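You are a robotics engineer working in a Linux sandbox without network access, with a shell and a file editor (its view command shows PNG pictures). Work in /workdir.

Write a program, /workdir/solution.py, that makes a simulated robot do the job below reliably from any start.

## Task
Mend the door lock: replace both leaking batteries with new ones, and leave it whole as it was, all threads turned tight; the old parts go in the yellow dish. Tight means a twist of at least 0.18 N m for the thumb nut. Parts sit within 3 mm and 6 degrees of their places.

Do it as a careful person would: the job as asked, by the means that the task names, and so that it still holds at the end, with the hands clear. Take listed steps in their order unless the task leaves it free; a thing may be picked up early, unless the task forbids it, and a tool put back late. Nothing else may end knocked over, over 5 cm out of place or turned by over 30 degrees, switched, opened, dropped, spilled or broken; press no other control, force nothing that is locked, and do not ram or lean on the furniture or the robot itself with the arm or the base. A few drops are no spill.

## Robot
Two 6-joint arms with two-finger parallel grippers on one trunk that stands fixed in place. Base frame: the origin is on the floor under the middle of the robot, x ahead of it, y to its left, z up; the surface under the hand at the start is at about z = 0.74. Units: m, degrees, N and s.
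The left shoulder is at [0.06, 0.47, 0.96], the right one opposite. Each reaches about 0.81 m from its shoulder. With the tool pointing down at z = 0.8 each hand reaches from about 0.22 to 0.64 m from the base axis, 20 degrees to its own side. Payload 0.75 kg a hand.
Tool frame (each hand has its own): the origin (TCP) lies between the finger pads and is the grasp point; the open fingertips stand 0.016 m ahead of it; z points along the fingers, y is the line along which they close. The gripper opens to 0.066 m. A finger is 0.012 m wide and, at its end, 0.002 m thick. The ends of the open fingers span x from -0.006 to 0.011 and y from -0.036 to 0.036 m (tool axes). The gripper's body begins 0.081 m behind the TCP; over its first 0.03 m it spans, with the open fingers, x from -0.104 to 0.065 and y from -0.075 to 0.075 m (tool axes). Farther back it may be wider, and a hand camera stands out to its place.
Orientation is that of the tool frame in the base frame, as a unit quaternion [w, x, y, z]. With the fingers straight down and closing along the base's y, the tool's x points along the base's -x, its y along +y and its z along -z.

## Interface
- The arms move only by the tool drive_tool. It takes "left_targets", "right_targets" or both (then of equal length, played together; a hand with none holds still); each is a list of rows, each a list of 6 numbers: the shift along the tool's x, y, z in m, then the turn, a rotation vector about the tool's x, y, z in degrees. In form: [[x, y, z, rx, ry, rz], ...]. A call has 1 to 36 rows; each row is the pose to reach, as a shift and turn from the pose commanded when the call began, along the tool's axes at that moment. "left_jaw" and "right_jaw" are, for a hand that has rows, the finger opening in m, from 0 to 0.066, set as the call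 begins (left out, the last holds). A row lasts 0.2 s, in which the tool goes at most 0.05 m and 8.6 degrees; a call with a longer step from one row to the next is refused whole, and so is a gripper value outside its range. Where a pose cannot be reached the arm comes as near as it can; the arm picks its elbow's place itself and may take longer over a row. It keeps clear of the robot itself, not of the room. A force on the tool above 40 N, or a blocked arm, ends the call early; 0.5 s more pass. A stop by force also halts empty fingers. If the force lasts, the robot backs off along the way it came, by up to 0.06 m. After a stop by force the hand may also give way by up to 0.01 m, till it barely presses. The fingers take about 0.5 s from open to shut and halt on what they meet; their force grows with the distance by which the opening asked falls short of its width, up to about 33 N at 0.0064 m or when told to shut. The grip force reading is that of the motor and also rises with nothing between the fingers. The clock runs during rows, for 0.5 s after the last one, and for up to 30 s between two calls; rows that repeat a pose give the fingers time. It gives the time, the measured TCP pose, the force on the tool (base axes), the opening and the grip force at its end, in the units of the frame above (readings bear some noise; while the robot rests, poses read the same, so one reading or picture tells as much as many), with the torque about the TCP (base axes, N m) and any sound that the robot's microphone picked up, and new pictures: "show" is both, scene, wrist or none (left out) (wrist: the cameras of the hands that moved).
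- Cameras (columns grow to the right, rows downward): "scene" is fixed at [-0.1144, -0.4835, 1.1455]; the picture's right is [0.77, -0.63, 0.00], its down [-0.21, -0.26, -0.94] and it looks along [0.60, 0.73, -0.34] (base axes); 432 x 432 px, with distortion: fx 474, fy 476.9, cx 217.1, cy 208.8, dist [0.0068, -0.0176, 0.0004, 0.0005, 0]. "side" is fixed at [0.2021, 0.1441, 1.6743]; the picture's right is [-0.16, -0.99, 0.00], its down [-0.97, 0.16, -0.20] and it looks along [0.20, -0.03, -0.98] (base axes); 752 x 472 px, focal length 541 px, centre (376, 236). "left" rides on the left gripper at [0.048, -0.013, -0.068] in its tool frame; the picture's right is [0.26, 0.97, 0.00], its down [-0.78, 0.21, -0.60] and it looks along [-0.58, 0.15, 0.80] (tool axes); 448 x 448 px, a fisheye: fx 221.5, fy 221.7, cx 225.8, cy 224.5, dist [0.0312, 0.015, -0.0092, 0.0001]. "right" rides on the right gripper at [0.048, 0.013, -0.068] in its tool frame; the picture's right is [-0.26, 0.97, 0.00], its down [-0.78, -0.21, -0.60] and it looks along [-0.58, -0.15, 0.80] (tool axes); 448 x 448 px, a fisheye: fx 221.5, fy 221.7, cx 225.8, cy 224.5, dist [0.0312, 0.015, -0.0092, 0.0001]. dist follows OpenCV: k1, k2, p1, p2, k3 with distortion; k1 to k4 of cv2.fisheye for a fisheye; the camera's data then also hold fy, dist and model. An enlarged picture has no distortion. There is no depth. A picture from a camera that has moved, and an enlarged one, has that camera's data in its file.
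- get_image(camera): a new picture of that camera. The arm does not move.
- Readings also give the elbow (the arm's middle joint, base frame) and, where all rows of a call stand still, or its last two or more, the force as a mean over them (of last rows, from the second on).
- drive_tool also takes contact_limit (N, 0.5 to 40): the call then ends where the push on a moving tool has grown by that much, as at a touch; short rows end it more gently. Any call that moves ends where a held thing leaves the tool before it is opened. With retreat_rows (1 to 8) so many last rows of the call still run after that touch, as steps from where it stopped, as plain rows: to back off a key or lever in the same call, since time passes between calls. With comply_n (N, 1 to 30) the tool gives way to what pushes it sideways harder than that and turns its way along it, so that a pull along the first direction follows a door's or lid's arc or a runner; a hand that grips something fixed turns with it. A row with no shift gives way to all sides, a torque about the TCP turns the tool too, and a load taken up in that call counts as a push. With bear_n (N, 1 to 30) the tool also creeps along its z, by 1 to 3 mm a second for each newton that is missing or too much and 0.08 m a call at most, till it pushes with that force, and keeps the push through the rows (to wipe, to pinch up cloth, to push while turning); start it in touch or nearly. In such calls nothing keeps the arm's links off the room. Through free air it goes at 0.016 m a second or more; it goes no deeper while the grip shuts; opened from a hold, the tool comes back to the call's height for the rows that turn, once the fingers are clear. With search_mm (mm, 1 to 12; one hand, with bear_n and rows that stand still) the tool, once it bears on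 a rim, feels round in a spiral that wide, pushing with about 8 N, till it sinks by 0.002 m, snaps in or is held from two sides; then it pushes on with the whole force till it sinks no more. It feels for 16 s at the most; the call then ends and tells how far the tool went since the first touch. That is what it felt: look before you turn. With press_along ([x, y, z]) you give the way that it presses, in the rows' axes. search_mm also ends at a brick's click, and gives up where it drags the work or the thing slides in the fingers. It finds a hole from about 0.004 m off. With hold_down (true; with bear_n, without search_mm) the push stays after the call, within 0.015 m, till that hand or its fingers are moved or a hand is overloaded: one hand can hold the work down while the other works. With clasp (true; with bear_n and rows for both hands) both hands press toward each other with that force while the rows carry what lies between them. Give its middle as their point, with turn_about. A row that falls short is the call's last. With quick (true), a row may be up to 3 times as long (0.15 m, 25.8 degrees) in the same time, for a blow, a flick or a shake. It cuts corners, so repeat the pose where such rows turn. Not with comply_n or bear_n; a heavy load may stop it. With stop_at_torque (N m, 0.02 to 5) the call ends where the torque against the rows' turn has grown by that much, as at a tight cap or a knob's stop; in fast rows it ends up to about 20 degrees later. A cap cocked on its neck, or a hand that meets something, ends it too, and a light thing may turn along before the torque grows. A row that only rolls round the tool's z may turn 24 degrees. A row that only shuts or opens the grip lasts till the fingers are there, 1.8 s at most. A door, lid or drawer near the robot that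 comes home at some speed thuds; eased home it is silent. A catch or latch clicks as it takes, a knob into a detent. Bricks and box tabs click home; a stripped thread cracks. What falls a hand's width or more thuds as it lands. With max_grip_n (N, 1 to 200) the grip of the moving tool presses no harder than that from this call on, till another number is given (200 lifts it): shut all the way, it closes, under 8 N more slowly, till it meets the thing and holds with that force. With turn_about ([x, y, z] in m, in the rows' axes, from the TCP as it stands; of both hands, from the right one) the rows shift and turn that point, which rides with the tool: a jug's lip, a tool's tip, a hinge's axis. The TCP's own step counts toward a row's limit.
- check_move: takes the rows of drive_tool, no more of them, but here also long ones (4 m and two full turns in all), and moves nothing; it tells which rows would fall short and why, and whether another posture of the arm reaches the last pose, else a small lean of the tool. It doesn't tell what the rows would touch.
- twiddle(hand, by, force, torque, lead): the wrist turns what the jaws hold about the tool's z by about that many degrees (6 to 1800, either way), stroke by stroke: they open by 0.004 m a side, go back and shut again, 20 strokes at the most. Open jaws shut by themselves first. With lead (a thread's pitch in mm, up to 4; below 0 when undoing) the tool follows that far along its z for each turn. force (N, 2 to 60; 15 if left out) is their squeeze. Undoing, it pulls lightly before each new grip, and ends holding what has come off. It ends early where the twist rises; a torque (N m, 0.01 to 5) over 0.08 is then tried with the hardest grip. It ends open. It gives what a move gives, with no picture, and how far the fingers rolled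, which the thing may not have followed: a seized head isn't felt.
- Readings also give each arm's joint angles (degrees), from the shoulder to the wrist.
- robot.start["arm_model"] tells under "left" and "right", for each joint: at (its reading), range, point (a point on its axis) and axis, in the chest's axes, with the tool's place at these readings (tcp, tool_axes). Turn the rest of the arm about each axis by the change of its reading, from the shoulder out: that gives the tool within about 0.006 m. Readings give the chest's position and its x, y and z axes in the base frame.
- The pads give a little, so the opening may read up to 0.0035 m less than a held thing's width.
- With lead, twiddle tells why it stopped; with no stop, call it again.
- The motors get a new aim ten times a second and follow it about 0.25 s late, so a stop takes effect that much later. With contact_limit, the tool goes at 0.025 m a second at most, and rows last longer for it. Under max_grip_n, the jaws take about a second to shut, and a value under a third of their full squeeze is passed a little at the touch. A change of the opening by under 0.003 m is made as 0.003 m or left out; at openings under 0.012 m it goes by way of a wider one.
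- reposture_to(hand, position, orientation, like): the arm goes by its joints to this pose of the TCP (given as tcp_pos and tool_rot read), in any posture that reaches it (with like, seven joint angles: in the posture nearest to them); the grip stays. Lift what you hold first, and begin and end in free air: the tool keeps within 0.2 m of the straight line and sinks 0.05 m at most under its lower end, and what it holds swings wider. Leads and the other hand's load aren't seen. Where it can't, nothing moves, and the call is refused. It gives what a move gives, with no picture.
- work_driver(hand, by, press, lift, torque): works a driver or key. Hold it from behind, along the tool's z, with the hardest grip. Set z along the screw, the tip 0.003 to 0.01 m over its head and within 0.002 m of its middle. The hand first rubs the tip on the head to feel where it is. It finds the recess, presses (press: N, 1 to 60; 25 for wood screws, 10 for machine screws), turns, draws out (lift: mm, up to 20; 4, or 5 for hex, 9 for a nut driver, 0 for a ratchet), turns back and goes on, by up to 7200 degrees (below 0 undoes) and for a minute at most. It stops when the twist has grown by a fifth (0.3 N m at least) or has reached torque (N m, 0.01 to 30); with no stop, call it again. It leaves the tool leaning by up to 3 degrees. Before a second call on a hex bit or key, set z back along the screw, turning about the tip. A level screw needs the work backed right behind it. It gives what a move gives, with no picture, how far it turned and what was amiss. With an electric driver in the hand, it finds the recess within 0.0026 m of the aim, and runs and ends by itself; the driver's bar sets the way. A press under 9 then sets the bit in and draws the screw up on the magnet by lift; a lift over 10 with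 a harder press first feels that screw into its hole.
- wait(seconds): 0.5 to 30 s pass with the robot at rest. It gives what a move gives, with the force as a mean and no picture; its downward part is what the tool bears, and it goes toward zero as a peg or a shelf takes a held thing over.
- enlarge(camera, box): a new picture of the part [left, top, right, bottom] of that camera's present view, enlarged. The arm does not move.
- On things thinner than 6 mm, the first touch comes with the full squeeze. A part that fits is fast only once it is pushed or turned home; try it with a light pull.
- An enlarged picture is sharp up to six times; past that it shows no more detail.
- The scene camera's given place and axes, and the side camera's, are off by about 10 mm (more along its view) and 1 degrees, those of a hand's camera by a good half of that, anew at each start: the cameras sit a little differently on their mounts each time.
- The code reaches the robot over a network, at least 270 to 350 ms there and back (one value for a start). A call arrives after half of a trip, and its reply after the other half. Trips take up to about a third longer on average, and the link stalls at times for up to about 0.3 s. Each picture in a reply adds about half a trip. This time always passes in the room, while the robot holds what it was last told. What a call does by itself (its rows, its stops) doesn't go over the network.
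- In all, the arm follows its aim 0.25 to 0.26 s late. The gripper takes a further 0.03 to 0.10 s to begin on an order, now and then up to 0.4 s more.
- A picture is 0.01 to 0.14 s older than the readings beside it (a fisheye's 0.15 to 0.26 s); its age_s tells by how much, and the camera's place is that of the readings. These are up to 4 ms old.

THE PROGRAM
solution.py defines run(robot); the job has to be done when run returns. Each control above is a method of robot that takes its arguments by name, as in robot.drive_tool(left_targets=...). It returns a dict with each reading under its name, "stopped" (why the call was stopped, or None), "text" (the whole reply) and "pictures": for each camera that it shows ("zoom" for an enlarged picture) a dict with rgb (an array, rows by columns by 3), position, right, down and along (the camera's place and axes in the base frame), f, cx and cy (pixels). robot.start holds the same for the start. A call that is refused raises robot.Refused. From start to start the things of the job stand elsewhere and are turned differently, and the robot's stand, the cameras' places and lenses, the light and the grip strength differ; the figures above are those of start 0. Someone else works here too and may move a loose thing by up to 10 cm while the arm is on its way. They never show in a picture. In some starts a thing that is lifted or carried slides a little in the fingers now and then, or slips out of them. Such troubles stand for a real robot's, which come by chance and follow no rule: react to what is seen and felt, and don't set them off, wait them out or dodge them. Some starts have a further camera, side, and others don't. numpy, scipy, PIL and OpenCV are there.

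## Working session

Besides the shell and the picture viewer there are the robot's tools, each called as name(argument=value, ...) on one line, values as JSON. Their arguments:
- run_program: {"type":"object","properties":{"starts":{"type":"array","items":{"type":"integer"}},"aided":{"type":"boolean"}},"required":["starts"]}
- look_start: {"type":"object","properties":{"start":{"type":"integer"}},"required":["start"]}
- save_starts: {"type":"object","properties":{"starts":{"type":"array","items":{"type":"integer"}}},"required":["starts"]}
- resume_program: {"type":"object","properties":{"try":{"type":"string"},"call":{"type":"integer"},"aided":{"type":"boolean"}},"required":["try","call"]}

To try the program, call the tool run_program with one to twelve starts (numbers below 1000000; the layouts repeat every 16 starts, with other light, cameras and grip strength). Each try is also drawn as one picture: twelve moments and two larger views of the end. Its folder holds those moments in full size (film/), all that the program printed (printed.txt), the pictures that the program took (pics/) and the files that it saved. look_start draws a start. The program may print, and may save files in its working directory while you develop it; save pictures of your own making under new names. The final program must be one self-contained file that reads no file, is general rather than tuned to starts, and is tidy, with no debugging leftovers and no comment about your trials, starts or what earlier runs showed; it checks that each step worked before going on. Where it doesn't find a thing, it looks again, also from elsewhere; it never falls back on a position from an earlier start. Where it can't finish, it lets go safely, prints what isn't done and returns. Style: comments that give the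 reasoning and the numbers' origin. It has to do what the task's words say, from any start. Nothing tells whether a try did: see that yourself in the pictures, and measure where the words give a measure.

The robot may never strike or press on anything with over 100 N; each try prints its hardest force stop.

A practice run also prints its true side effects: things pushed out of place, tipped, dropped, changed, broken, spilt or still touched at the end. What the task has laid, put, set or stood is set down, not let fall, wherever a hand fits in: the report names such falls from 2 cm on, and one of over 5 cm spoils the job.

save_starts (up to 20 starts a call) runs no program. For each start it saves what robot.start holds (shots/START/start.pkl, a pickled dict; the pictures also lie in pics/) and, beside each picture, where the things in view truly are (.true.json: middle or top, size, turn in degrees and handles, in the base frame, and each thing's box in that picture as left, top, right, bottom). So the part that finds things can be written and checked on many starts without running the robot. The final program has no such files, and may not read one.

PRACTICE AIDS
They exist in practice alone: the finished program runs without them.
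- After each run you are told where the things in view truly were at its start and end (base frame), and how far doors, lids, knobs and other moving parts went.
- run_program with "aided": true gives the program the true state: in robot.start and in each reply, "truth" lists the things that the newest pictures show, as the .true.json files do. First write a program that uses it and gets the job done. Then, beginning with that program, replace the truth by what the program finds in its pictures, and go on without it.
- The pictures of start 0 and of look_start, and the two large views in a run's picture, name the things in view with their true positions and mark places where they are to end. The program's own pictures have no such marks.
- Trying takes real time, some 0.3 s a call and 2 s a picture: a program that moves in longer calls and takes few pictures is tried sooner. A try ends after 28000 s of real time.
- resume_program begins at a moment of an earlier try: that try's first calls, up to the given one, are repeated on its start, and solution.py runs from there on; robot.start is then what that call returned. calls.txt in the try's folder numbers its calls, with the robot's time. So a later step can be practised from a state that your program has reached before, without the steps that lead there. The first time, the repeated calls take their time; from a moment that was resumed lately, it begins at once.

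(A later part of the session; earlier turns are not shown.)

```bash
cd /workdir; cat fin/a_head.py fin/b_vision.py
```

```text
"""Mend the door lock: change its two leaking cells for fresh ones and close it up again.

From its plate upward the lock holds two cells, an orange strap, a black cover and, on two studs, two brass thumb
nuts. The program lays nuts, cover and strap aside, puts the leaking cells in the yellow dish, builds the lock up
again round the fresh cells and turns both nuts tight.

The arms are soft and truly lie millimetres and degrees from their readings, while the parts leave about a millimetre
of play. So every grip and every fit is aimed through the hand's own camera: colours tell roughly where a thing lies,
a wire model fitted to the edges in the picture tells exactly, and one Kalman filter shares each result out between
the arm's errors, the camera's mount and the thing's place.

Units are m, degrees and N. A place or pose is a 4 x 4 matrix. Sizes of parts and fingers are as measured on them;
limits and tolerances of the robot are from its description.
"""
from collections import namedtuple
from contextlib import suppress
from functools import partial
from itertools import product
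from operator import itemgetter

import cv2
import numpy as np
from scipy.linalg import block_diag
from scipy.ndimage import gaussian_filter1d, maximum_filter1d
from scipy.spatial.transform import Rotation


class Trouble(Exception):
    """The job cannot go on."""


class Setback(Trouble):
    """A step has failed in a way that a fresh look and another try may put right."""


# ---------------------------------------------------------------------------------------------------------------------
# Geometry
# ---------------------------------------------------------------------------------------------------------------------

inv, norm = np.linalg.inv, np.linalg.norm
MM = 0.001
X, Y, Z = np.eye(3)


def rot(degrees):
    """The matrix of a rotation vector."""
    return Rotation.from_rotvec(np.radians(degrees)).as_matrix()


def rotvec(R):
    return np.degrees(Rotation.from_matrix(R[:3, :3]).as_rotvec())


def pose(R=None, p=(0, 0, 0)):
    T = np.eye(4)
    if R is not None:
        T[:3, :3] = R[:3, :3]
    T[:3, 3] = p
    return T


def shift(x=0.0, y=0.0, z=0.0):
    return pose(None, (x, y, z))


def spin(degrees):
    return pose(rot([0, 0, degrees]))


def apply(T, points):
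    return np.asarray(points, float) @ T[:3, :3].T + T[:3, 3]


def nudge(T, x):
    """T after a small shift and turn x along its own axes."""
    return T @ pose(rot(x[3:]), x[:3])


def gap(A, B):
    """The nudge that takes A to B."""
    D = inv(A) @ B
    return np.r_[D[:3, 3], rotvec(D)]


def unit(v):
    v = np.asarray(v, float)
    return v / np.maximum(norm(v, axis=-1, keepdims=True), 1e-12)


def heading(v):
    return np.degrees(np.arctan2(v[1], v[0]))


def wrap(degrees):
    return (degrees + 180) % 360 - 180


def angle(a, b):
    return np.degrees(np.arccos(np.clip(unit(a) @ unit(b), -1, 1)))


def turn_onto(a, b):
    """The shortest turn from direction a to direction b."""
    return rot(angle(a, b) * unit(np.cross(a, b)))


def level(T, up=Z):
    """T rolled about its x until its z is nearest to up. A cell is round, so its roll means nothing."""
    side = unit(np.cross(up, T[:3, 0]))
    return pose(np.c_[T[:3, 0], side, np.cross(T[:3, 0], side)], T[:3, 3])


def block(half, centre=(0, 0, 0), step=np.inf):
    """The corners of a box of these half sizes or, with a step, a grid of points through it."""
    sides = [np.linspace(-h, h, int(2 * h / step) + 2) if h else [0.0] for h in half]
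    return np.stack(np.meshgrid(*sides), -1).reshape(-1, 3) + centre


def cheapest(options, surcharge, limit=np.inf):
    """Of (cost, option) pairs the option whose cost and surcharge add up to the least, or None if none is under the
    limit. Surcharges are slow to work out, so only options that can still win get one."""
    best = None
    for cost, option in sorted(options, key=itemgetter(0)):
        if cost >= limit:
            break
        cost += surcharge(option)
        if cost < limit:
            best, limit = option, cost
    return best


# ---------------------------------------------------------------------------------------------------------------------
# The arms
# ---------------------------------------------------------------------------------------------------------------------

DOWN = pose(np.diag([-1.0, 1.0, -1.0]))  # fingers straight down, closing along the base's y
JOINTS = [0, 1, 3, 4, 5, 6]              # the third of the seven readings belongs to no joint of a six-joint arm

# The hand cameras' nominal places and axes (right, down, along) in the tool frame; the two are mirror images.
MOUNTS = {side: pose(Rotation.from_matrix([[0.256 * s, -0.7757, -0.5769],
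                                           [0.9667, 0.2054 * s, 0.1527 * s],
                                           [0.0, -0.5967, 0.8024]]).as_matrix(), (0.0475, -0.0128 * s, -0.0678))
          for side, s in (("left", 1), ("right", -1))}


class Chain:
    """An arm's kinematics in the base frame, from the model that the robot hands over."""

    def __init__(self, start, side):
        model, chest = start["arm_model"][side], np.array(start["chest position"])
        self.at = np.array(model["at"])[JOINTS]
        self.limits = np.array(model["range"])[JOINTS]
        self.points = np.array(model["point"])[JOINTS] + chest
        self.axes = unit(np.array(model["axis"])[JOINTS])
        axes = Rotation.from_matrix(np.array(model["tool_axes"]).T).as_matrix()
        self.tool = pose(axes, np.array(model["tcp"]) + chest)

    def forward(self, q):
        """The tool's pose at joint angles q, and its Jacobian (m and degrees for a degree)."""
        turns = rot(self.axes * (q - self.at)[:, None])
        T, axes, points = np.eye(4), np.zeros((6, 3)), np.zeros((6, 3))
        for i in range(6):
            axes[i], points[i] = T[:3, :3] @ self.axes[i], apply(T, self.points[i])
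            T = T @ pose(turns[i], self.points[i] - turns[i] @ self.points[i])
        T = T @ self.tool
        return T, np.vstack([np.radians(np.cross(axes, T[:3, 3] - points)).T, axes.T])

    def miss(self, T, q):
        """The shift and turn that the tool lacks of T, and the Jacobian."""
        now, J = self.forward(q)
        return np.r_[T[:3, 3] - now[:3, 3], rotvec(T[:3, :3] @ now[:3, :3].T)], J

    def solve(self, T, q):
        """Joint angles for T by Newton's method from q, or None. Steps of 20 degrees at most keep the posture."""
        q = np.array(q, float)
        for _ in range(40):
            miss, J = self.miss(T, q)
            if norm(miss[:3]) < 1e-6 and norm(miss[3:]) < 1e-3:
                return q
            step = np.linalg.lstsq(J, miss, rcond=None)[0]
            q += step * min(1.0, 20 / np.abs(step).max())
        return None

    def margin(self, q):
        return min((q - self.limits[:, 0]).min(), (self.limits[:, 1] - q).min())


class Arm:
    """One arm, steered by its joints, since that is where its errors sit.

    A joint is a spring with dry friction: it stands still anywhere within a dead band round its aim, and the arm's
    weight shifts that band. So a move leads each joint's aim by half the band the way that the joint is going, and
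    band and shift are learnt from where the joint comes to rest.

    q holds the joints' readings and aim what they were last told. The true angles are q + offsets, and mount is the
    camera's true place in the tool frame; the Scene keeps those two up to date.
    """

    # In degrees, at a reach of 0.5 m: the shift of each joint's dead band (the weight on it over its stiffness), and
    # half the band's width (its friction over its stiffness).
    SAG = np.array([0.0, -1.4, -0.4, 0.0, 0.0, 0.0])
    HALF_PLAY = np.array([0.16, 1.28, 0.45, 0.12, 0.22, 0.18])

    def __init__(self, robot, side):
        self.robot, self.side = robot, side
        self.chain = Chain(robot.start, side)
        self.offsets, self.mount = np.zeros(6), MOUNTS[side]
        self.take(robot.start)
        self.aim = self.q
        self.band = np.c_[self.SAG, self.HALF_PLAY]
        self.doubt = np.array([np.diag([0.5 * h, 0.2 * h]) ** 2 for h in self.HALF_PLAY])

    def wake(self):
        """Moves are given as steps from the last command, which is not told at the start. So give one: stay here."""
        place, turn, joints = (self.reply[self.side + key] for key in ("_tcp_pos", "_tool_rot", "_joint angles"))
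        self.aim = self.q
        self.take(self.robot.reposture_to(hand=self.side, position=place, orientation=turn, like=joints))

    def take(self, reply):
        """Take over a reply's readings. Joint angles come rounded to 0.1 degrees, which is up to a millimetre at the
        tool; the tool's pose comes to 0.1 mm and sharpens them, each weighed by its rounding error."""
        w, x, y, z = reply[self.side + "_tool_rot"]
        T = pose(Rotation.from_quat([x, y, z, w]).as_matrix(), reply[self.side + "_tcp_pos"])
        q = np.array(reply[self.side + "_joint angles"])[JOINTS]
        miss, J = self.chain.miss(T, q)
        weight = 1 / np.array([0.05 * MM] * 3 + [0.04] * 3)
        self.q = q + np.linalg.lstsq(np.vstack([J * weight[:, None], np.eye(6) / 0.03]),
                                     np.r_[miss * weight, np.zeros(6)], rcond=None)[0]
        self.width = reply[self.side + "_gripper_width"]
        self.twist = T[:3, 2] @ reply[self.side + "_moment"]
        self.reply = reply

    def tool_at(self, q):
        return self.chain.forward(q + self.offsets)[0]

    @property
    def tool(self):
        return self.tool_at(self.q)

    @property
    def camera(self):
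        return self.tool @ self.mount

    @property
    def shoulder(self):
        return self.chain.points[1]

    def distance(self, points):
        """How far from the shoulder points lie, on the level."""
        return norm((points - self.shoulder)[..., :2], axis=-1)

    def outward(self, point):
        return unit((point - self.shoulder) * [1, 1, 0])

    def lean(self, point, degrees):
        """A turn about the point that tips the hand's body toward the shoulder, which lengthens the reach."""
        return shift(*point) @ pose(rot(degrees * np.cross(self.outward(point), Z))) @ shift(*-point)

    def joints_for(self, T):
        """The readings at which the tool is truly at T, always with the elbow up and the hand down, or None."""
        seed = np.array([-heading(T[:3, 3] - self.shoulder), 25, 85, 0, 65, 0])
        seed[5] = -wrap(heading((inv(self.chain.forward(seed)[0]) @ T)[:2, 0]))
        q = self.chain.solve(T, seed)
        if q is None:
            return None
        q -= self.offsets
        q[5] = wrap(q[5])
        return q if self.chain.margin(q) > 0.7 else None

    def leeway(self, T):
        """The degrees that are left at T to the nearest joint limit. The wrist's roll keeps 10 more from its wrap."""
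        q = self.joints_for(T)
        return -np.inf if q is None else min(self.chain.margin(q), 170 - abs(q[5]))

    def reaches(self, T):
        """Whether T is in reach, with room for the lead of the aims and for later corrections."""
        return self.leeway(T) > 4

    def drive(self, rows, aim, **options):
        """One call of the robot that ends at these aims. Tells whether it ran to its end."""
        self.take(self.robot.drive_tool(**{self.side + "_targets": rows}, **options))
        self.aim = aim
        if self.reply["stopped"]:
            # A stop sets the command to the pose at that moment, from which the arm has since sprung back a little.
            self.aim = self.q
            self.doubt[:, 0, 0] += self.HALF_PLAY ** 2
        return not self.reply["stopped"]

    def send(self, aims, jaw=None, **options):
        """Drive through joint aims, given to the robot as steps of the tool from the last command."""
        last = self.chain.forward(self.aim)[0]
        if jaw is not None:
            options[self.side + "_jaw"] = float(jaw)
        return self.drive([gap(last, self.chain.forward(a)[0]).tolist() for a in aims], aims[-1], **options)

    def in_rows(self, start, path):
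        """The path in steps safely under a row's 0.05 m and 8.6 degrees."""
        rows = []
        for a, b in zip([start] + path, path):
            step = gap(self.chain.forward(a)[0], self.chain.forward(b)[0])
            rows.extend(np.linspace(a, b, int(max(norm(step[:3]) / 0.04, norm(step[3:]) / 7.6)) + 2)[1:])
        return rows

    def burden(self, q):
        """The size of each joint's band at q against its usual one. The shoulder's grows with the reach."""
        return np.r_[1, self.distance(self.chain.forward(q)[0][:3, 3]) / 0.5, 1, 1, 1, 1]

    def aim_for(self, q, way=0):
        """The aims that bring joints which are going this way (1 or -1) to q, or rest them there without strain."""
        return q + self.burden(q) * (self.band[:, 0] + way * self.band[:, 1])

    def follow(self, path, jaw=None, free=True, **options):
        """Take the joints along a path of readings. Tells whether nothing stopped them.

        In free air the aims end in the middle of their bands, so that the joints rest without strain. Against a thing
        (not free) the lead stays on as a push, and where the joints end says nothing about their friction."""
        path = self.in_rows(self.q, path)
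        way, aims = np.zeros(6), []
        for before, after in zip([self.q] + path[:-1], path):
            way = np.where(np.abs(after - before) > 0.02, np.sign(after - before), way)
            if not aims:
                aims.append(self.aim_for(before, way))  # take up the play first, so that all joints start together
            aims.append(self.aim_for(after, way))
        # The last aim is held for a row more, as the arm follows 0.25 s late.
        aims = self.in_rows(self.aim, aims + aims[-1:] + [self.aim_for(path[-1])] * free)
        for i in range(0, len(aims), 36):
            if not self.send(aims[i:i + 36], jaw, **options):
                return False
        if free:
            self.learn(path[-1] - self.q, way)
        return True

    def learn(self, miss, way):
        """A Kalman step for each joint that moved: it falls short by the error in shift + way * half width. A joint
        comes to rest with a scatter of 0.15 degrees, and its shift wanders by a third of that from move to move."""
        for j in np.flatnonzero(way):
            P, h = self.doubt[j], self.burden(self.q)[j] * np.array([1.0, way[j]])
            P[0, 0] += 0.05 ** 2
            gain = P @ h / (h @ P @ h + 0.15 ** 2)
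            self.band[j] += gain * np.clip(miss[j], -1, 1)  # a miss of over a degree is a touch, not friction
            P -= np.outer(gain, h @ P)
        self.band[:, 1] = np.clip(self.band[:, 1], 0.4 * self.HALF_PLAY, 1.7 * self.HALF_PLAY)

    def line(self, T, step):
        """A path on which the TCP goes straight to T while the joints turn evenly, so the wrist never wraps."""
        goal = self.joints_for(T)
< truncated lines 347-449 >
...f a picture is plain, so the median slope is that of its grain (a deviation is 1.5 medians).
        slopes = cv2.Sobel(cv2.blur(self.image @ LIGHT, (3, 3)), -1, 1, 0) / 8
        self.grain = max(0.15, 1.5 * np.median(np.abs(slopes)))
        self.focal = np.array([picture["f"], picture.get("fy", picture["f"])])
        self.centre = np.array([picture["cx"], picture["cy"]])
        self.fisheye = picture["dist"] if picture.get("model") == "fisheye" else None

    def project(self, P):
        if self.fisheye is None:
            return P[..., :2] / np.maximum(P[..., 2:], 1e-4) * self.focal + self.centre
        r = np.maximum(np.hypot(P[..., 0], P[..., 1]), 1e-9)
        t = np.arctan2(r, P[..., 2])
        bent = t * np.polyval([*self.fisheye[::-1], 1], t * t)
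        return P[..., :2] * (bent / r)[..., None] * self.focal + self.centre

    def shows(self, P):
        """Which points lie 4 px inside the picture and within the 61 degrees of the axis that the fisheye fills."""
        pixels = self.project(P)
        return ((pixels > 4) & (pixels < self.size - 5)).all(-1) & (P[..., 2] > 0.01) & (unit(P)[..., 2] > 0.48)

    def sample(self, pixels, soft=False):
        flat = pixels.reshape(len(pixels), -1, 2).astype(np.float32)
        colours = cv2.remap(self.soft if soft else self.image, flat, None, cv2.INTER_LINEAR,
                            borderMode=cv2.BORDER_REPLICATE)
        return colours.reshape(*pixels.shape[:-1], -1)


# An edge is kept as rows, one for each of its points, with these columns. Slack is how far the edge that shows may
# lie from the point, as on a chamfer, where the light decides which of its two borders stands out.
POINT, TANGENT, INWARD, TONE, WEIGHT, SLACK = slice(0, 3), slice(3, 6), slice(6, 9), slice(9, 12), 12, 13


def edge_rows(points, tangents, inward, tone, weight, slack):
    ones = np.ones((len(points), 1))
    return np.c_[points, unit(tangents) * ones, unit(inward) * ones, tone * ones, weight * ones, slack * ones]


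def line_rows(a, b, inward, tone, weight, step=2 * MM, slack=0.0):
    """Points along a line, short of its ends, where other edges meet it."""
    n = int(np.clip(round(norm(b - a) / step), 2, 60))
    t = (np.arange(n)[:, None] + 0.75) / (n + 0.5)
    return edge_rows(a + t * (b - a), b - a, inward, tone, weight, slack)


def ring_rows(centre, radius, tone, weight, slack=0.0):
    """Points round a level ring, some 2 mm apart."""
    t = np.linspace(0, 2 * np.pi, max(14, int(radius / (0.3 * MM))), endpoint=False)
    out = np.c_[np.cos(t), np.sin(t), 0 * t]
    return edge_rows(centre + radius * out, np.cross(Z, out), -out, tone, weight, slack)


def carry(T, rows):
    R = T[:3, :3]
    return np.c_[apply(T, rows[:, POINT]), rows[:, TANGENT] @ R.T, rows[:, INWARD] @ R.T, rows[:, TONE.start:]]


class Solid(namedtuple("Solid", "place planes half round tone weight", defaults=(None, False, None, 1.0))):
    """A convex body, bounded by planes (normal, distance). A box or a post with a tone also shows its outline."""

    def heights(self, points):
        return apply(inv(self.place), points) @ self.planes[:, :3].T - self.planes[:, 3]

    def hides(self, points, eye, grow):
        """Whether the line from a point to the eye is inside all planes before it leaves one."""
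        a, b = self.heights(points) - grow, self.heights(eye) - grow
        t = a / np.where(a == b, 1e-12, a - b)
        return np.where(a >= b, t, 0).max(1).clip(min=0) < np.where(a < b, t, 1).min(1).clip(max=1)

    def outline(self, eye):
        """The edges between a face that looks toward the eye and one that looks away."""
        eye, half, rows = apply(inv(self.place), eye), self.half, []

        def faces(point, normal):
            return ((eye - point) * normal).sum(-1) > 0

        if self.round:
            for end in (-Z, Z):
                rim = ring_rows(half[2] * end, half[0], self.tone, self.weight)
                rim = rim[faces(rim[:, POINT], -rim[:, INWARD]) != faces(rim[:, POINT], end)]
                rim[:, INWARD] = unit(rim[:, INWARD] - end)
                rows.append(rim)
            if norm(eye[:2]) > half[0]:
                for side in (-1, 1):
                    out = rot([0, 0, heading(eye) + side * np.degrees(np.arccos(half[0] / norm(eye[:2])))]) @ X
                    rows.append(line_rows(half * (out - Z), half * (out + Z), -out, self.tone, self.weight))
        else:
            for along, u, v in ((X, Y, Z), (Y, Z, X), (Z, X, Y)):
                for a, b in ((u, v), (u, -v), (-u, v), (-u, -v)):
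                    if faces(half * a, a) != faces(half * b, b):
                        ends = half * (a + b - along), half * (a + b + along)
                        rows.append(line_rows(*ends, -a - b, self.tone, self.weight))
        return carry(self.place, np.vstack(rows))


class Shape:
    """A wire model: edges to look for, and solids that hide edges and stand in the hand's way."""

    def __init__(self):
        self.rows, self.solids, self.outlined = [np.zeros((0, 14))], [], []

    def line(self, a, b, inward, tone=ANY, weight=1.0, **options):
        self.rows.append(line_rows(a, b, inward, tone, weight, **options))
        return self

    def ring(self, centre, radius, tone=ANY, weight=1.0, slack=0.0):
        self.rows.append(ring_rows(np.array(centre), radius, tone, weight, slack))
        return self

    def frame(self, centre, half_x, half_y, corner, tone=ANY, weight=1.0, **options):
        """A level rectangle without its rounded corners."""
        for along, across, a, b in ((X, Y, half_x, half_y), (Y, X, half_y, half_x)):
            for s in (-1, 1):
                middle, reach = centre + s * b * across, (a - corner) * along
                self.line(middle - reach, middle + reach, -s * across, tone, weight, **options)
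        return self

    def solid(self, solid):
        self.solids.append(solid)
        if solid.tone is not None:
            self.outlined.append(solid)
        return self

    def box(self, centre, half, tone=None):
        planes = np.c_[np.r_[np.eye(3), -np.eye(3)], np.tile(half, 2)]
        return self.solid(Solid(shift(*centre), planes, np.array(half), False, tone))

    def basin(self, half, wall, tone):
        """The outline of a box, but only its four walls are solid."""
        self.outlined += Shape().box((0, 0, 0), half, tone).solids
        for side in (X, -X, Y, -Y):
            self.box(side * (np.array(half) - wall / 2), np.where(side, wall / 2, half))
        return self

    def post(self, x, y, foot, top, radius, tone=None, weight=1.0):
        """An upright cylinder; as a solid it is a prism of 24 sides that just stays inside its outline."""
        t, half = np.arange(24) * np.pi / 12, np.array([radius, radius, (top - foot) / 2])
        planes = np.r_[np.c_[np.cos(t), np.sin(t), 0 * t, np.full(24, 0.995 * radius)], [[*Z, half[2]], [*-Z, half[2]]]]
        return self.solid(Solid(shift(x, y, (foot + top) / 2), planes, half, True, tone, weight))

    def wedge(self, *faces):
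        """A solid between faces, each given by a point and its outward normal."""
        planes = np.array([[*unit(normal), unit(normal) @ point] for point, normal in faces])
        return self.solid(Solid(np.eye(4), planes))

    def add(self, other, place=np.eye(4), edges=True):
        self.solids += [solid._replace(place=place @ solid.place) for solid in other.solids]
        if edges:
            self.rows += [carry(place, rows) for rows in other.rows]
            self.outlined += [solid._replace(place=place @ solid.place) for solid in other.outlined]
        return self

    def hides(self, points, eye, grow):
        hidden = np.zeros(len(points), bool)
        for solid in self.solids:
            hidden |= solid.hides(points, eye, grow)
        return hidden

    def edges(self, eye):
        """The edge points that the eye sees. The solids shrink a little, so as not to hide their own edges."""
        rows = np.vstack(self.rows + [solid.outline(eye) for solid in self.outlined])
        return rows[~self.hides(rows[:, POINT], eye, -0.2 * MM)]


class Obstacles:
    """A shape's solids, stacked so that many points are tested at once."""

    def __init__(self, shape):
        planes = [(solid.planes * [1, 1, 1, -1]) @ inv(solid.place) for solid in shape.solids]
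        self.planes, self.firsts = np.vstack(planes), np.cumsum([0] + [len(p) for p in planes[:-1]])

    def clearance(self, points):
        """How far each point stands out from the nearest solid; near a corner it errs on the safe side."""
        heights = self.planes[:, :3] @ points.T + self.planes[:, 3:]
        return np.maximum.reduceat(heights, self.firsts).min(0)


class Sketch:
    """A shape at place T as the picture should show it, without what the blind shape hides: its edge points in
    pixels, their inward normals, and how they move with a nudge of the place."""

    def __init__(self, view, shape, T, blind):
        rows = shape.edges(inv(T)[:3, 3])
        P = apply(T, rows[:, POINT])
        rows = rows[view.shows(P) & ~blind.hides(P, np.zeros(3), 0.7 * MM)]
        self.pixels, self.tones, self.weights = view.project(apply(T, rows[:, POINT])), rows[:, TONE], rows[:, WEIGHT]

        def towards(way):
            return (view.project(apply(T, rows[:, POINT] + 1e-5 * way)) - self.pixels) / 1e-5

        normals, inward = unit(towards(rows[:, TANGENT]))[:, ::-1] * [1, -1], towards(rows[:, INWARD])
        self.normals = normals * np.where((inward * normals).sum(1) < 0, -1, 1)[:, None]
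        self.slack = rows[:, SLACK] * norm(inward, axis=1)
        G = np.stack([towards(axis) for axis in np.eye(3)], 2)
        self.motion = np.concatenate([G, np.radians(np.cross(rows[:, None, POINT], G))], 2)


def toned(slopes, tones):
    return np.where(tones.any(-1), (slopes * tones).sum(-1), np.abs(slopes @ LIGHT))


def edge_candidates(view, sketch, reach):
    """For each point of the sketch, the six strongest edges within reach px along its normal: their offsets, and
    their merits from 0 to 1. An edge counts from three times the grain on; beyond that its strength matters little,
    since a shadow may well be stronger than the true edge."""
    s = np.arange(-reach - 2, reach + 2.01, 0.5)
    across, along = sketch.normals[:, None, None], sketch.normals[:, None, None, ::-1] * [1, -1]
    grid = sketch.pixels[:, None, None] + s[:, None, None] * across + np.arange(-2, 3)[:, None] * along
    strips = view.sample(grid).mean(2)
    g = toned(2 * gaussian_filter1d(strips, 1.5, axis=1, order=1, mode="nearest"), sketch.tones[:, None])
    left, mid, right = g[:, :-2], g[:, 1:-1], g[:, 2:]
    peaks = np.where((mid >= left) & (mid > right) & (mid > 0), mid, 0)
    best = np.argsort(-peaks, axis=1)[:, :6]
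    strength, slant, bend = (np.take_along_axis(a, best, 1) for a in (peaks, left - right, left - 2 * mid + right))
    offset = s[1:-1][best] + 0.25 * slant / np.minimum(bend, -1e-6)  # the top of a parabola through three samples
    clear = strength ** 2 / (strength ** 2 + (3 * view.grain) ** 2)
    return np.clip(offset, -reach - 2, reach + 2), clear ** 2 * (strength / np.maximum(strength[:, :1], 1e-6)) ** 0.35


# A fit's information is the inverse covariance that the picture alone gives to a nudge of the place, and its share
# is the part of the count edge points in view that found an edge. A thing in plain view reaches a share of 0.7 to 1,
# and a model on chance edges stays under 0.5, unless it has so few points that it fits anywhere.
Fit = namedtuple("Fit", "place information share count")
FEWEST = 16


def fit(view, shape, blind, guess, covariance, start):
    """Draw the shape from start onto the nearest edges, held by the guess as firmly as its covariance says.

    Each point believes in its candidates by merit and nearness, or in none (0.15), and the nearness narrows step by
    step. A seventh unknown takes up the half pixel by which blur moves all bright-to-dark edges alike."""
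    prior, T = block_diag(inv(covariance), 1 / 0.5 ** 2), start
    for reach in (6, 4, 2):
        sketch = Sketch(view, shape, T, blind)
        if len(sketch.pixels) < FEWEST:
            return Fit(guess, np.zeros((6, 6)), 0.0, 0)
        offsets, merit = edge_candidates(view, sketch, reach + int(sketch.slack.max()))
        J = np.c_[np.einsum("nij,ni->nj", sketch.motion, sketch.normals), sketch.tones.any(1)]
        x, away = np.zeros(7), np.r_[gap(guess, T), 0]
        for sigma in np.geomspace(reach / 2, max(0.5, reach / 5), 6):
            miss, variance = offsets - (J @ x)[:, None], sigma ** 2 + sketch.slack ** 2
            belief = merit * np.exp(-0.5 * miss ** 2 / variance[:, None])
            belief *= (sketch.weights / (belief.sum(1) + 0.15) / (variance + 1))[:, None]
            H = J.T @ (J * belief.sum(1)[:, None])
            x += np.linalg.solve(H + prior, J.T @ (belief * miss).sum(1) - prior @ (away + x))
        T = nudge(T, x[:6])
    found = (merit * (np.abs(offsets - (J @ x)[:, None]) < 1.2 + sketch.slack[:, None])).max(1)
    information = H[:6, :6] - np.outer(H[:6, 6], H[6, :6]) / (H[6, 6] + prior[6, 6])
    return Fit(T, information, float(np.average(found, weights=sketch.weights)), len(found))


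def search(view, shape, blind, guess, covariance):
    """The best fit anywhere within the guess's covariance.

    A fit reaches only 6 px, so places are drawn at random and rated on the softened picture, twice more round the
    best 40. The guess and the three best places that lie over 5 px apart are then fitted."""
    sketch = Sketch(view, shape, guess, blind)
    if len(sketch.pixels) < FEWEST:
        return Fit(guess, np.zeros((6, 6)), 0.0, 0)
    some = slice(None, None, len(sketch.pixels) // 160 + 1)
    random, root = np.random.default_rng(0), np.linalg.cholesky(covariance)
    x = 1.2 * random.normal(size=(2500, 6)) @ root.T
    for narrower in (0.3, 0.12, 0):
        moves = np.einsum("nij,kj->kni", sketch.motion[some], x)
        inside, outside = (view.sample(sketch.pixels[some] + moves + s * sketch.normals[some], True) for s in (3, -3))
        g = np.maximum(toned(inside - outside, sketch.tones[some]), 0)
        order = np.argsort(-(g / (g + 15)) @ sketch.weights[some])  # steps over 15 grey levels count much alike
        x, moves = x[order], moves[order]
        if narrower:
            x = np.vstack([x[:40], np.repeat(x[:40], 20, 0) + narrower * random.normal(size=(800, 6)) @ root.T])
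    starts = [guess]
    while len(x) and len(starts) < 4:
        starts.append(nudge(guess, x[0]))
        other = np.sqrt(((moves - moves[0]) ** 2).sum(2).mean(1)) > 5
        x, moves = x[other], moves[other]

    def worth(found):
        """Five deviations from the guess have to earn a tenth more share."""
        away = gap(guess, found.place)
        return found.share - 0.004 * away @ np.linalg.solve(covariance, away)

    return max((fit(view, shape, blind, guess, covariance, T) for T in starts), key=worth)
```

```bash
cd /workdir; cat fin/c_things.py
```

```text
# ---------------------------------------------------------------------------------------------------------------------
# The hand and the things of the job
# ---------------------------------------------------------------------------------------------------------------------

TIP = 0.016     # the fingertips stand this far ahead of the TCP
PAD = 3.2 * MM  # the middle of a finger's pad along the tool's x; at the tip it spans from -1.75 to 8.1 mm

# The bench's top, the floors of the tray on it and of the dish in the tray, and the top of the lock's plate.
BENCH_Z, TRAY_Z, DISH_Z, PLATE_Z = 0.74, 0.746, 0.75, 0.762

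# The lock's frame lies on its plate under the middle of the cover, with x along the plate away from the door lever
# and y toward the plus marks. The two studs rise from pillars, and the two cells lie along y between them.
STUD_X, BAY_X = 0.05, 0.019
PILLAR_TOP, STUD_TOP, COVER_TOP, CELL_SEAT = 0.021, 0.043, 0.034, 0.011
PLATE_CENTRE, PLATE_HALF = np.array([-0.057, 0, -0.008]), np.array([0.135, 0.034, 0.008])
CELL_RADIUS, NUT_RADIUS = 8.22 * MM, 12.6 * MM


def fingers(width):
    """Both fingers in the tool frame. For each mm back from its tip a finger grows by 0.139 mm toward -x, 0.211 mm
    toward +x and 0.406 mm outward."""
    shape = Shape()
    for s in (-1, 1):
        front, back = np.array([8.13 * MM, s * width / 2, TIP]), np.array([-1.75 * MM, s * width / 2, TIP])
        outer = front + [0.23 * MM, s * 1.28 * MM, 0]
        shape.line(front, back, s * Y, -LIGHT, step=0.6 * MM)
        shape.line(back, back + 0.016 * np.array([-0.139, 0, -1]), X + s * Y, -LIGHT, step=1 * MM)
        shape.line(outer, outer + 0.022 * np.array([0.211, s * 0.406, -1]), -X - s * Y, -LIGHT, step=1 * MM)
        shape.wedge((front, Z), (front, -s * Y), (back, [-1, 0, 0.139]), (outer, [1, 0, 0.211]),
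                    (outer, [0, s, 0.406]), (-0.08 * Z, -Z))
    return shape


def finger_points(width):
    """Points on the same wedges, to test for room. From 30 mm above the tips on, where the fingers are no plain
    wedges and the hand's tilt counts for more, they stand ever farther out."""
    d, u, v, s = np.meshgrid(np.r_[0:30:2.5, 30:71:8] * MM, np.linspace(0, 1, 5), (0, 0.5, 1), (-1, 1))
    spare = 0.25 * (d - 0.03).clip(0)
    points = np.stack([-1.75 * MM - 0.139 * d - spare + u * (10.15 * MM + 0.35 * d + 2 * spare),
                       s * (width / 2 + v * (1.3 * MM + 0.406 * d + spare)), TIP - d], -1)
    return points[(u % 1 == 0) | (v % 1 == 0)]


# The undersides of the gripper's body and of its camera in the tool frame.
BODY = np.vstack([block((0.0845, 0.075, 0), (-0.0195, 0, -0.081), 0.018),
                  block((0.017, 0.03, 0), (0.048, 0, -0.06), 0.018)])
# The robot's own stand reaches to x = 0.17 and z = 0.83, and the robot cuts short any move to within 12 mm of it.
STAND = Shape().box((0, 0, 0), (0.182, 0.8, 0.842))


def lock_shape():
    """The lock without its loose parts. The plate's edge has a 2 mm chamfer; its line runs along the middle of it."""
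    shape = Shape().frame(-0.057 * X - 1.1 * MM * Z, 0.136, 0.035, 0.013, LIGHT, 0.7, step=3 * MM, slack=1 * MM)
    shape.box(PLATE_CENTRE, PLATE_HALF)
    shape.post(-0.15, 0, 0, 0.048, 0.014).box((-0.15, 0.048, 0.042), (0.011, 0.056, 0.006))  # the door lever
    for s in (-1, 1):
        plus = np.array([s * 32.5, 20.5, 0]) * MM  # the red mark beside a bay
        for along in (X, -X, Y, -Y):
            for across in (np.cross(along, Z), np.cross(Z, along)):
                shape.line(plus + (1.6 * along + across) * MM, plus + (4.5 * along + across) * MM, -across, RED)
        shape.post(s * STUD_X, 0, 0, PILLAR_TOP, 5.9 * MM, -LIGHT)
        shape.post(s * STUD_X, 0, PILLAR_TOP, STUD_TOP - 1.5 * MM, 2.5 * MM, ANY)
        shape.ring((s * STUD_X, 0, STUD_TOP), 1.45 * MM)  # the stud's tapered tip
        shape.box((s * BAY_X, 0, 1.2 * MM), (6.4 * MM, 0.017, 1.2 * MM), -LIGHT)  # the bay's bed
        for end in (-1, 1):
            shape.box((s * BAY_X, end * 0.0192, 0.009), (0.006, 0.002, 0.009))  # its contacts
            for side in (-1, 1):
                clip = s * BAY_X + side * 10.4 * MM, end * 0.012, 6.5 * MM
                shape.box(clip, (1.3 * MM, 2.8 * MM, 6.5 * MM), -LIGHT)
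    return shape


def cell_shape(sleeve):
    """A cell along x, with the red band of its plus end toward +x. A stained sleeve (ANY) may be as warm in colour
    as the band, so there the outline runs the whole length and the band's border is an edge of its own."""
    stained, band, end = not sleeve.any(), 7.4 * MM, 14.6 * MM
    upright = Shape().post(0, 0, -16.2 * MM, end if stained else band, CELL_RADIUS, sleeve, 2)
    upright.post(0, 0, band, end, CELL_RADIUS, RED, 2)
    if stained:
        upright.ring(band * Z, CELL_RADIUS, RED, 2).rows[-1][:, INWARD] = Z
    return Shape().add(upright, pose(rot([0, 90, 0])))


def nut_shape():
    """The top's rim, with slack for its flutes, and the hole."""
    shape = Shape().post(0, 0, -7 * MM, 6.3 * MM, NUT_RADIUS)
    return shape.ring(6.4 * MM * Z, NUT_RADIUS, WARM, 1.5, 0.35 * MM).ring(6.6 * MM * Z, 3 * MM, -WARM, 1, 0.25 * MM)


def cover_shape():
    """Black on a dark tray shows its outline poorly, so the two holes weigh more."""
    shape = Shape().frame(0.017 * Z, 0.066, 0.029, 1.5 * MM).box((0, 0, 0), (0.066, 0.029, 0.017))
    for s in (1, -1):
        shape.ring((s * STUD_X, 0, 0.017), 3.5 * MM, -LIGHT, 3.5)
    return shape


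def strap_shape():
    shape = Shape().box((0, 0, 0), (0.058, 0.008, 4.5 * MM), ORANGE)
    for s in (1, -1):
        shape.ring((s * STUD_X, 0, 4.5 * MM), 3.6 * MM, -LIGHT, 0.5)
    return shape


def rest_shape():
    """The white rest that fresh cells may lie on: a foot, and a block round its cradles."""
    shape = Shape().box(-4.5 * MM * Z, (0.04, 0.024, 3 * MM), LIGHT)
    return shape.box(3 * MM * Z, (0.033, 0.015, 4.5 * MM))


def leaflet_shape():
    """The leaflet leans back from its foot along x at the far side of the tray; all behind it is kept out of."""
    return Shape().wedge((0 * Z, [0, -1, 0.73]), (0.215 * X, X), (-0.215 * X, -X), (0.2 * Y, Y), (0 * Z, -Z))


# half: the half sizes, the last one being the origin's height when the thing lies on a floor
# yaws: the range of headings that look different from above
# face, patches: the height over the origin, and the rectangles, of the colours that it is found by
# bite: how far below its middle the fingertips go in a grip
# crisp: the part of its edges that stands out at best
Kind = namedtuple("Kind", "name shape half yaws face patches bite crisp", defaults=(None,) * 5 + (1.0,))
Patch = namedtuple("Patch", "colour x y half_x half_y")

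LOCK = Kind("lock", lock_shape(), (0.07, 0.034, PLATE_Z - TRAY_Z), (0, 180), 0.048,
            [Patch("yellow", x, 0, 0.011, 0.011) for x in (-STUD_X, STUD_X)])
NUT = Kind("thumb nut", nut_shape(), (NUT_RADIUS, NUT_RADIUS, 0.007), (0, 1), 0.003,
           [Patch("yellow", 0, 0, 0.012, 0.012)], 5 * MM)
COVER = Kind("cover", cover_shape(), (0.066, 0.029, 0.017), (0, 180), 0.005,
             [Patch("dark", 0, 0, 0.068, 0.031)], 2 * MM, 0.75)
STRAP = Kind("strap", strap_shape(), (0.058, 0.008, 4.5 * MM), (0, 180), 0.002,
             [Patch("orange", 0, 0, 0.058, 0.008)], 3.3 * MM)
FRESH = Kind("fresh cell", cell_shape(BLUE), (0.017, CELL_RADIUS, CELL_RADIUS), (0, 360), 0,
             [Patch("blue", -0.004, 0, 0.012, 0.008), Patch("red", 0.011, 0, 0.003, 0.007)], 6 * MM)
LEAKING = Kind("leaking cell", cell_shape(ANY), FRESH.half, (0, 360), 0,
               [Patch("brown", -0.004, 0, 0.012, 0.008), Patch("red", 0.011, 0, 0.003, 0.007)], 6 * MM)
REST = Kind("cell rest", rest_shape(), (0.04, 0.024, 7.5 * MM), (0, 180), -0.002, [Patch("white", 0, 0, 0.04, 0.024)])
LEAFLET = Kind("leaflet", leaflet_shape(), (0.21, 0, 0), (-120, -60), 0, [Patch("white", 0, 0.01, 0.21, 0.01)])
CELLS = FRESH, LEAKING


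def basin_kind(name, half, wall, tone, colour, face):
    return Kind(name, Shape().basin(half, wall, tone), half, (0, 180), face, [Patch(colour, 0, 0, *half[:2])])


DISH = basin_kind("yellow dish", (0.06, 0.045, 0.0125), 3 * MM, WARM, "yellow", 0.005)
TRAY = basin_kind("tray", (0.29, 0.15, 0.007), 6 * MM, GREY, "not green", 0.007)
TUB = basin_kind("green tub", (0.06, 0.04, 0.01), 3 * MM, -LIGHT, "deep green", 0.005)


def hull(kind):
    """Points on the outside of a loose part."""
    turns = range(0, 360, 30)
    if kind in CELLS:
        return np.vstack([block((0.016, 0, 0), CELL_RADIUS * Z, 0.012) @ rot([a, 0, 0]).T for a in turns])
    if kind is NUT:
        return np.vstack([block((0, 0, kind.half[2]), NUT_RADIUS * X) @ rot([0, 0, a]).T for a in turns])
    return block(kind.half, step=0.012)


# ---------------------------------------------------------------------------------------------------------------------
# Finding things by their colours
# ---------------------------------------------------------------------------------------------------------------------

BENCH_LOW, BENCH_HIGH = np.array([0.17, -0.46]), np.array([0.72, 0.60])  # all of the bench that the arms reach


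def colour_mask(rgb, seen, colour):
    """Hues go by ratios of the channels, so the light's strength drops out, with limits wide enough for a colour
    cast. White and dark go by the brightness of the pale green bench in the same picture."""
    r, g, b = np.moveaxis(rgb + 5.0, -1, 0)
    light = r + g + b
    green = (g * g > 1.16 * r * b) & (r < 1.15 * g)
    bench = np.median(light[green & seen]) if (green & seen).any() else light.max()
    grey = ~green & (b > 0.7 * r) & (b < 1.3 * r)
    return {"blue": (b > 1.6 * r) & (b > 1.2 * g),
            "red": (r > 1.65 * g) & (b > 0.65 * g),
            "orange": (r > 1.55 * g) & (b < 0.65 * g),
            "yellow": (r > 1.1 * g) & (r < 1.6 * g) & (b < 0.55 * g),
            "brown": (r > 1.1 * g) & (r < 1.65 * g) & (b > 0.42 * g) & (b < 0.85 * g),
            "deep green": (g > 1.25 * r) & (g > 1.25 * b),
            "not green": ~green,
            "white": grey & (light > bench),
            "dark": grey & (light < 0.47 * bench)}[colour]


def colour_search(shots, kind, floor, least):
    """The places where a thing of this kind may lie on a floor of this height, the likeliest first.

    The pictures are laid onto the level of its coloured face, where its patches have their true sizes. A patch scores
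    the part of it that has its colour, less the part of a border round it that has it too."""
    size = min(min(p.half_x, p.half_y) for p in kind.patches)
    step, border = np.clip(size / 8, 2 * MM, 4 * MM), np.clip(size / 4, 5 * MM, 0.02)
    xs, ys = (np.arange(a, b, step) for a, b in zip(BENCH_LOW, BENCH_HIGH))
    points = np.stack(np.broadcast_arrays(xs[:, None], ys, floor + kind.half[2] + kind.face), -1)
    looks = [shot.colours(points) for shot in shots]
    times = sum(seen for _, seen in looks)
    maps = {p.colour: np.dstack([sum(colour_mask(rgb, seen, p.colour) & seen for rgb, seen in looks) / times.clip(1),
                                 times.clip(0, 1)]).astype(np.float32) for p in kind.patches}
    lead = kind.patches[0]
    anchors = points[cv2.blur(maps[lead.colour][..., 0], (5, 5)) > 0.3]  # where the first patch's middle may be
    anchors = anchors[np.random.default_rng(0).permutation(len(anchors))[:3000]]
    if not len(anchors):
        return []

    def share(turn, colour, x, y, half_x, half_y, least_seen):
        u, v = np.meshgrid(*(np.linspace(-0.9, 0.9, int(np.clip(h / step, 3, 10))) * h for h in (half_x, half_y)))
        grid = apply(turn, np.c_[u.ravel() + x - lead.x, v.ravel() + y - lead.y, 0 * u.ravel()])
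        cells = ((anchors[:, None, :2] + grid[:, :2] - BENCH_LOW) / step)[..., ::-1].astype(np.float32)
        hit, seen = cv2.remap(maps[colour], cells, None, cv2.INTER_LINEAR).mean(1).T
        return hit / np.maximum(seen, least_seen)

    def score(turn):
        fits = []
        for colour, x, y, a, b in kind.patches:
            sides = [(x, y - b - border, a, border / 2), (x, y + b + border, a, border / 2),
                     (x - a - border, y, border / 2, b), (x + a + border, y, border / 2, b)]
            # The leaflet's patch is the strip along its foot, which has a border only in front.
            spill = np.array([share(turn, colour, *side, 0.3) for side in sides[:1 if kind is LEAFLET else 4]])
            fits.append(share(turn, colour, x, y, a, b, 0.7) - (spill.max(0) + spill.mean(0)) / 2)
        return (np.min(fits, axis=0) + np.mean(fits, axis=0)) / 2

    # From one heading to the next, the thing's ends move by less than the border.
    turns = [spin(yaw) for yaw in np.arange(*kind.yaws, np.degrees(border / max(kind.half)) * 0.8)]
    scores = np.array([score(turn) for turn in turns])
    best, way, places = scores.max(0), scores.argmax(0), []
    while best.max() > least:
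        i = best.argmax()
        places.append(shift(*anchors[i]) @ turns[way[i]] @ shift(-lead.x, -lead.y, -kind.face))
        # The next place lies at least 0.8 widths away, which a twin that touches this one still does.
        best[norm(anchors - anchors[i], axis=1) < 1.6 * (kind.half[1] or kind.half[0])] = 0
    return places
```

```bash
cd /workdir; cat fin/d_scene.py
```

```text
# ---------------------------------------------------------------------------------------------------------------------
# What is known of the scene
# ---------------------------------------------------------------------------------------------------------------------

def spread(xy, z, tilt, yaw):
    """The standard deviations of a place, given in mm and degrees."""
    return np.array([xy * MM, xy * MM, z * MM, tilt, tilt, yaw])


class Thing:
    """A thing, and its place (None while unknown) in the frame of its holder: an Arm, another Thing, or the base."""

    def __init__(self, kind):
        self.kind, self.place, self.holder = kind, None, None

    @property
    def known(self):
        return self.place is not None and (not isinstance(self.holder, Thing) or self.holder.known)

    @property
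    def world(self):
        if isinstance(self.holder, Arm):
            return self.holder.tool @ self.place
        return self.place if self.holder is None else self.holder.world @ self.place

    @property
    def centre(self):
        return self.world[:3, 3]

    def covers(self, point):
        return self.known and (np.abs(apply(inv(self.world), point)[:2]) < self.kind.half[:2]).all()

    def extent(self, margin):
        return apply(self.world, block(np.array(self.kind.half) + margin))


class Shot:
    """A hand camera's picture with the readings that it was taken at, so that it gains from later calibration."""

    def __init__(self, arm, view):
        self.arm, self.view, self.q, self.width = arm, view, arm.q, arm.width

    @property
    def camera(self):
        return self.arm.tool_at(self.q) @ self.arm.mount

    def colours(self, points):
        """The colours at points of the base frame, and which of them are well seen: not behind the fingers, and from
        over 37 degrees above the level, as at a flatter slant tall things smear over their neighbours."""
        mount, camera = self.arm.mount, self.camera
        P = apply(inv(camera), points)
        hidden = fingers(self.width).hides(apply(mount, P).reshape(-1, 3), mount[:3, 3], 2 * MM).reshape(P.shape[:-1])
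        steep = unit(camera[:3, 3] - points)[..., 2] > 0.6
        return self.view.sample(self.view.project(P)), self.view.shows(P) & steep & ~hidden


class Scene:
    """One Kalman filter over each arm's joint offsets and camera mount (12 numbers) and each thing's place (6).

    The fixed cameras are left out: they are a centimetre off, and not always both there."""

    def __init__(self, robot):
        self.robot = robot
        self.arms = Arm(robot, "left"), Arm(robot, "right")
        self.slots, self.P, self.last_look = {}, np.zeros((0, 0)), {}
        self.missing = []  # things that have to be looked for before the work goes on
        for arm in self.arms:
            # The hands lie 2 to 6 degrees but only millimetres off, which puts most of it in the wrist. A hand's
            # camera sits a good half of 10 mm and of 1 degree off.
            self.reset(arm, np.r_[1.0, 1.0, 1.0, 2.5, 2.5, 2.5, spread(6, 6, 0.5, 0.5)])

    @property
    def things(self):
        return [key for key in self.slots if isinstance(key, Thing) and key.known]

    def reset(self, key, doubt):
        """Forget all about an arm or a thing but its value, which has this doubt."""
        if key not in self.slots:
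            self.slots[key] = len(self.P) + np.arange(len(doubt))
            self.P = block_diag(self.P, np.eye(len(doubt)))
        self.P[self.slots[key]] = self.P[:, self.slots[key]] = 0
        self.loosen(key, doubt)

    def loosen(self, key, doubt):
        """Add doubt; that of a thing is given along its holder's axes."""
        i, root = self.slots[key][:len(doubt)], np.diag(doubt)
        if isinstance(key, Thing):
            root = np.kron(np.eye(2), key.place[:3, :3].T) @ root
        self.P[np.ix_(i, i)] += root @ root.T

    def put(self, thing, place, doubt, holder=None):
        thing.place, thing.holder = place, holder
        self.reset(thing, doubt)

    @staticmethod
    def relative(arm, thing, x):
        """The thing's place in the camera's frame, after changes x of joint offsets, mount and place."""
        base = np.eye(4) if thing.holder is arm else inv(arm.tool_at(arm.q + x[:6])) @ thing.world @ inv(thing.place)
        return inv(nudge(arm.mount, x[6:12])) @ base @ nudge(thing.place, x[12:])

    def shapes(self, arm, thing):
        """The thing's shape with the parts on it, and in the camera's frame all else that may hide it. Of the parts,
        only the nuts lend their edges, as only they are centred by their studs."""
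        own, others = Shape().add(thing.kind.shape), Shape()
        if thing.kind.name != "fingers":
            others.add(fingers(arm.width), inv(arm.mount), False)
        for other in self.things:
            if other.holder is thing:
                own.add(other.kind.shape, other.place, other.kind is NUT and other not in self.missing)
            elif other is not thing:
                others.add(other.kind.shape, inv(arm.camera) @ other.world, False)
        return own, others

    def match(self, shot, thing):
        """Fit the thing within what the filter expects. Gives the fit, its surprise, the surprise's expected
        covariance, and the gain that turns a surprise into changes of the state."""
        arm = shot.arm
        guess = self.relative(arm, thing, np.zeros(18))
        H = np.array([gap(guess, self.relative(arm, thing, 1e-5 * e)) / 1e-5 for e in np.eye(18)]).T
        i = np.r_[self.slots[arm], self.slots[thing]]
        # What no state explains: the readings' rounding, which does not enter for a thing in the hand.
        scatter = spread(0.03, 0.03, 0.03, 0.03) if thing.holder is arm else spread(0.15, 0.3, 0.15, 0.07)
        S = H @ self.P[np.ix_(i, i)] @ H.T + np.diag(scatter ** 2)
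        found = search(shot.view, *self.shapes(arm, thing), guess, S)
        found = found._replace(share=found.share / thing.kind.crisp)
        return found, gap(guess, found.place), S, self.P[:, i] @ H.T @ inv(S)

    def measure(self, shot, thing, least=0.5):
        """Take in a fit of the thing, if it has this share and lies within eight deviations. Tells whether it did."""
        found, surprise, S, gain = self.match(shot, thing)
        if found.share < least or surprise @ np.linalg.solve(S, surprise) > 60:
            return False
        # The fit has already weighed the picture against S, so its surprise is taken over whole.
        x = gain @ surprise
        self.P -= gain @ (S - inv(inv(S) + found.information)) @ gain.T
        self.P = (self.P + self.P.T) / 2
        for key, i in self.slots.items():
            if isinstance(key, Arm):
                key.offsets, key.mount = key.offsets + x[i[:6]], nudge(key.mount, x[i[6:]])
            elif key.place is not None:
                key.place = nudge(key.place, x[i])
        return True

    def track(self, shot, thing, doubts, least=0.5):
        """Measure a thing that may have moved, with the smallest of these doubts that finds it."""
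        known = self.P.copy()
        for doubt in doubts:
            self.loosen(thing, doubt)
            if self.measure(shot, thing, least):
                return True
        self.P = known
        return False

    def probe(self, shot, thing, doubt):
        """The fit and its surprise under more doubt, without taking them in: the way to check a step."""
        known = self.P.copy()
        self.loosen(thing, doubt)
        found, surprise, *_ = self.match(shot, thing)
        self.P = known
        return found, surprise

    def identify(self, shot, thing, places, doubt, holder=None, least=0.5):
        """Put the thing at the one of these places where it fits best; if it fits at none, it is unknown."""
        def share(place):
            self.put(thing, place, doubt, holder)
            return self.match(shot, thing)[0].share

        self.put(thing, max(places, key=share) if len(places) > 1 else places[0], doubt, holder)
        if not self.measure(shot, thing, least):
            thing.place = None
        return thing.place is not None

    def picture(self, arm, points=None):
        """A picture from the arm's camera, enlarged round these points if any are given."""
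        # The arm's errors change with its posture, so they grow doubtful with the way since the last look.
        moved = norm(arm.q[:3] - self.last_look.get(arm, arm.q)[:3])
        self.loosen(arm, np.array([1, 1, 1, 3, 3, 3]) * (0.005 + 0.002 * moved))
        self.last_look[arm] = arm.q
        if points is None:
            return Shot(arm, View(self.robot.get_image(camera=arm.side)["pictures"][arm.side]))
        lens = View(self.robot.start["pictures"][arm.side])
        pixels = lens.project(apply(inv(arm.camera), points))
        # A box of under 80 px would be enlarged past the sharp six times, and one of over 270 px gains too little.
        half = np.clip(np.ptp(pixels, axis=0).max() / 2, 40, 135)
        middle = np.clip((pixels.min(0) + pixels.max(0)) / 2, half, lens.size - 1 - half)
        box = [int(v) for v in np.r_[middle - half, middle + half]]
        return Shot(arm, View(self.robot.enlarge(camera=arm.side, box=box)["pictures"]["zoom"]))

    def find_mount(self, arm):
        """Place the camera against the fingertips; two known openings give it the scale."""
        for opening in (0.05, 0.02):
            arm.jaws(opening)
            tips = Thing(Kind("fingers", fingers(arm.width)))
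            shot = self.picture(arm, apply(arm.tool, block((0.017, opening / 2 + 0.02, 0), (PAD, 0, TIP))))
            seen = self.identify(shot, tips, [np.eye(4)], spread(0.05, 0.05, 0.05, 0.05), arm, 0.7)
            tips.place = None
            if not seen:
                return False
        return True
```

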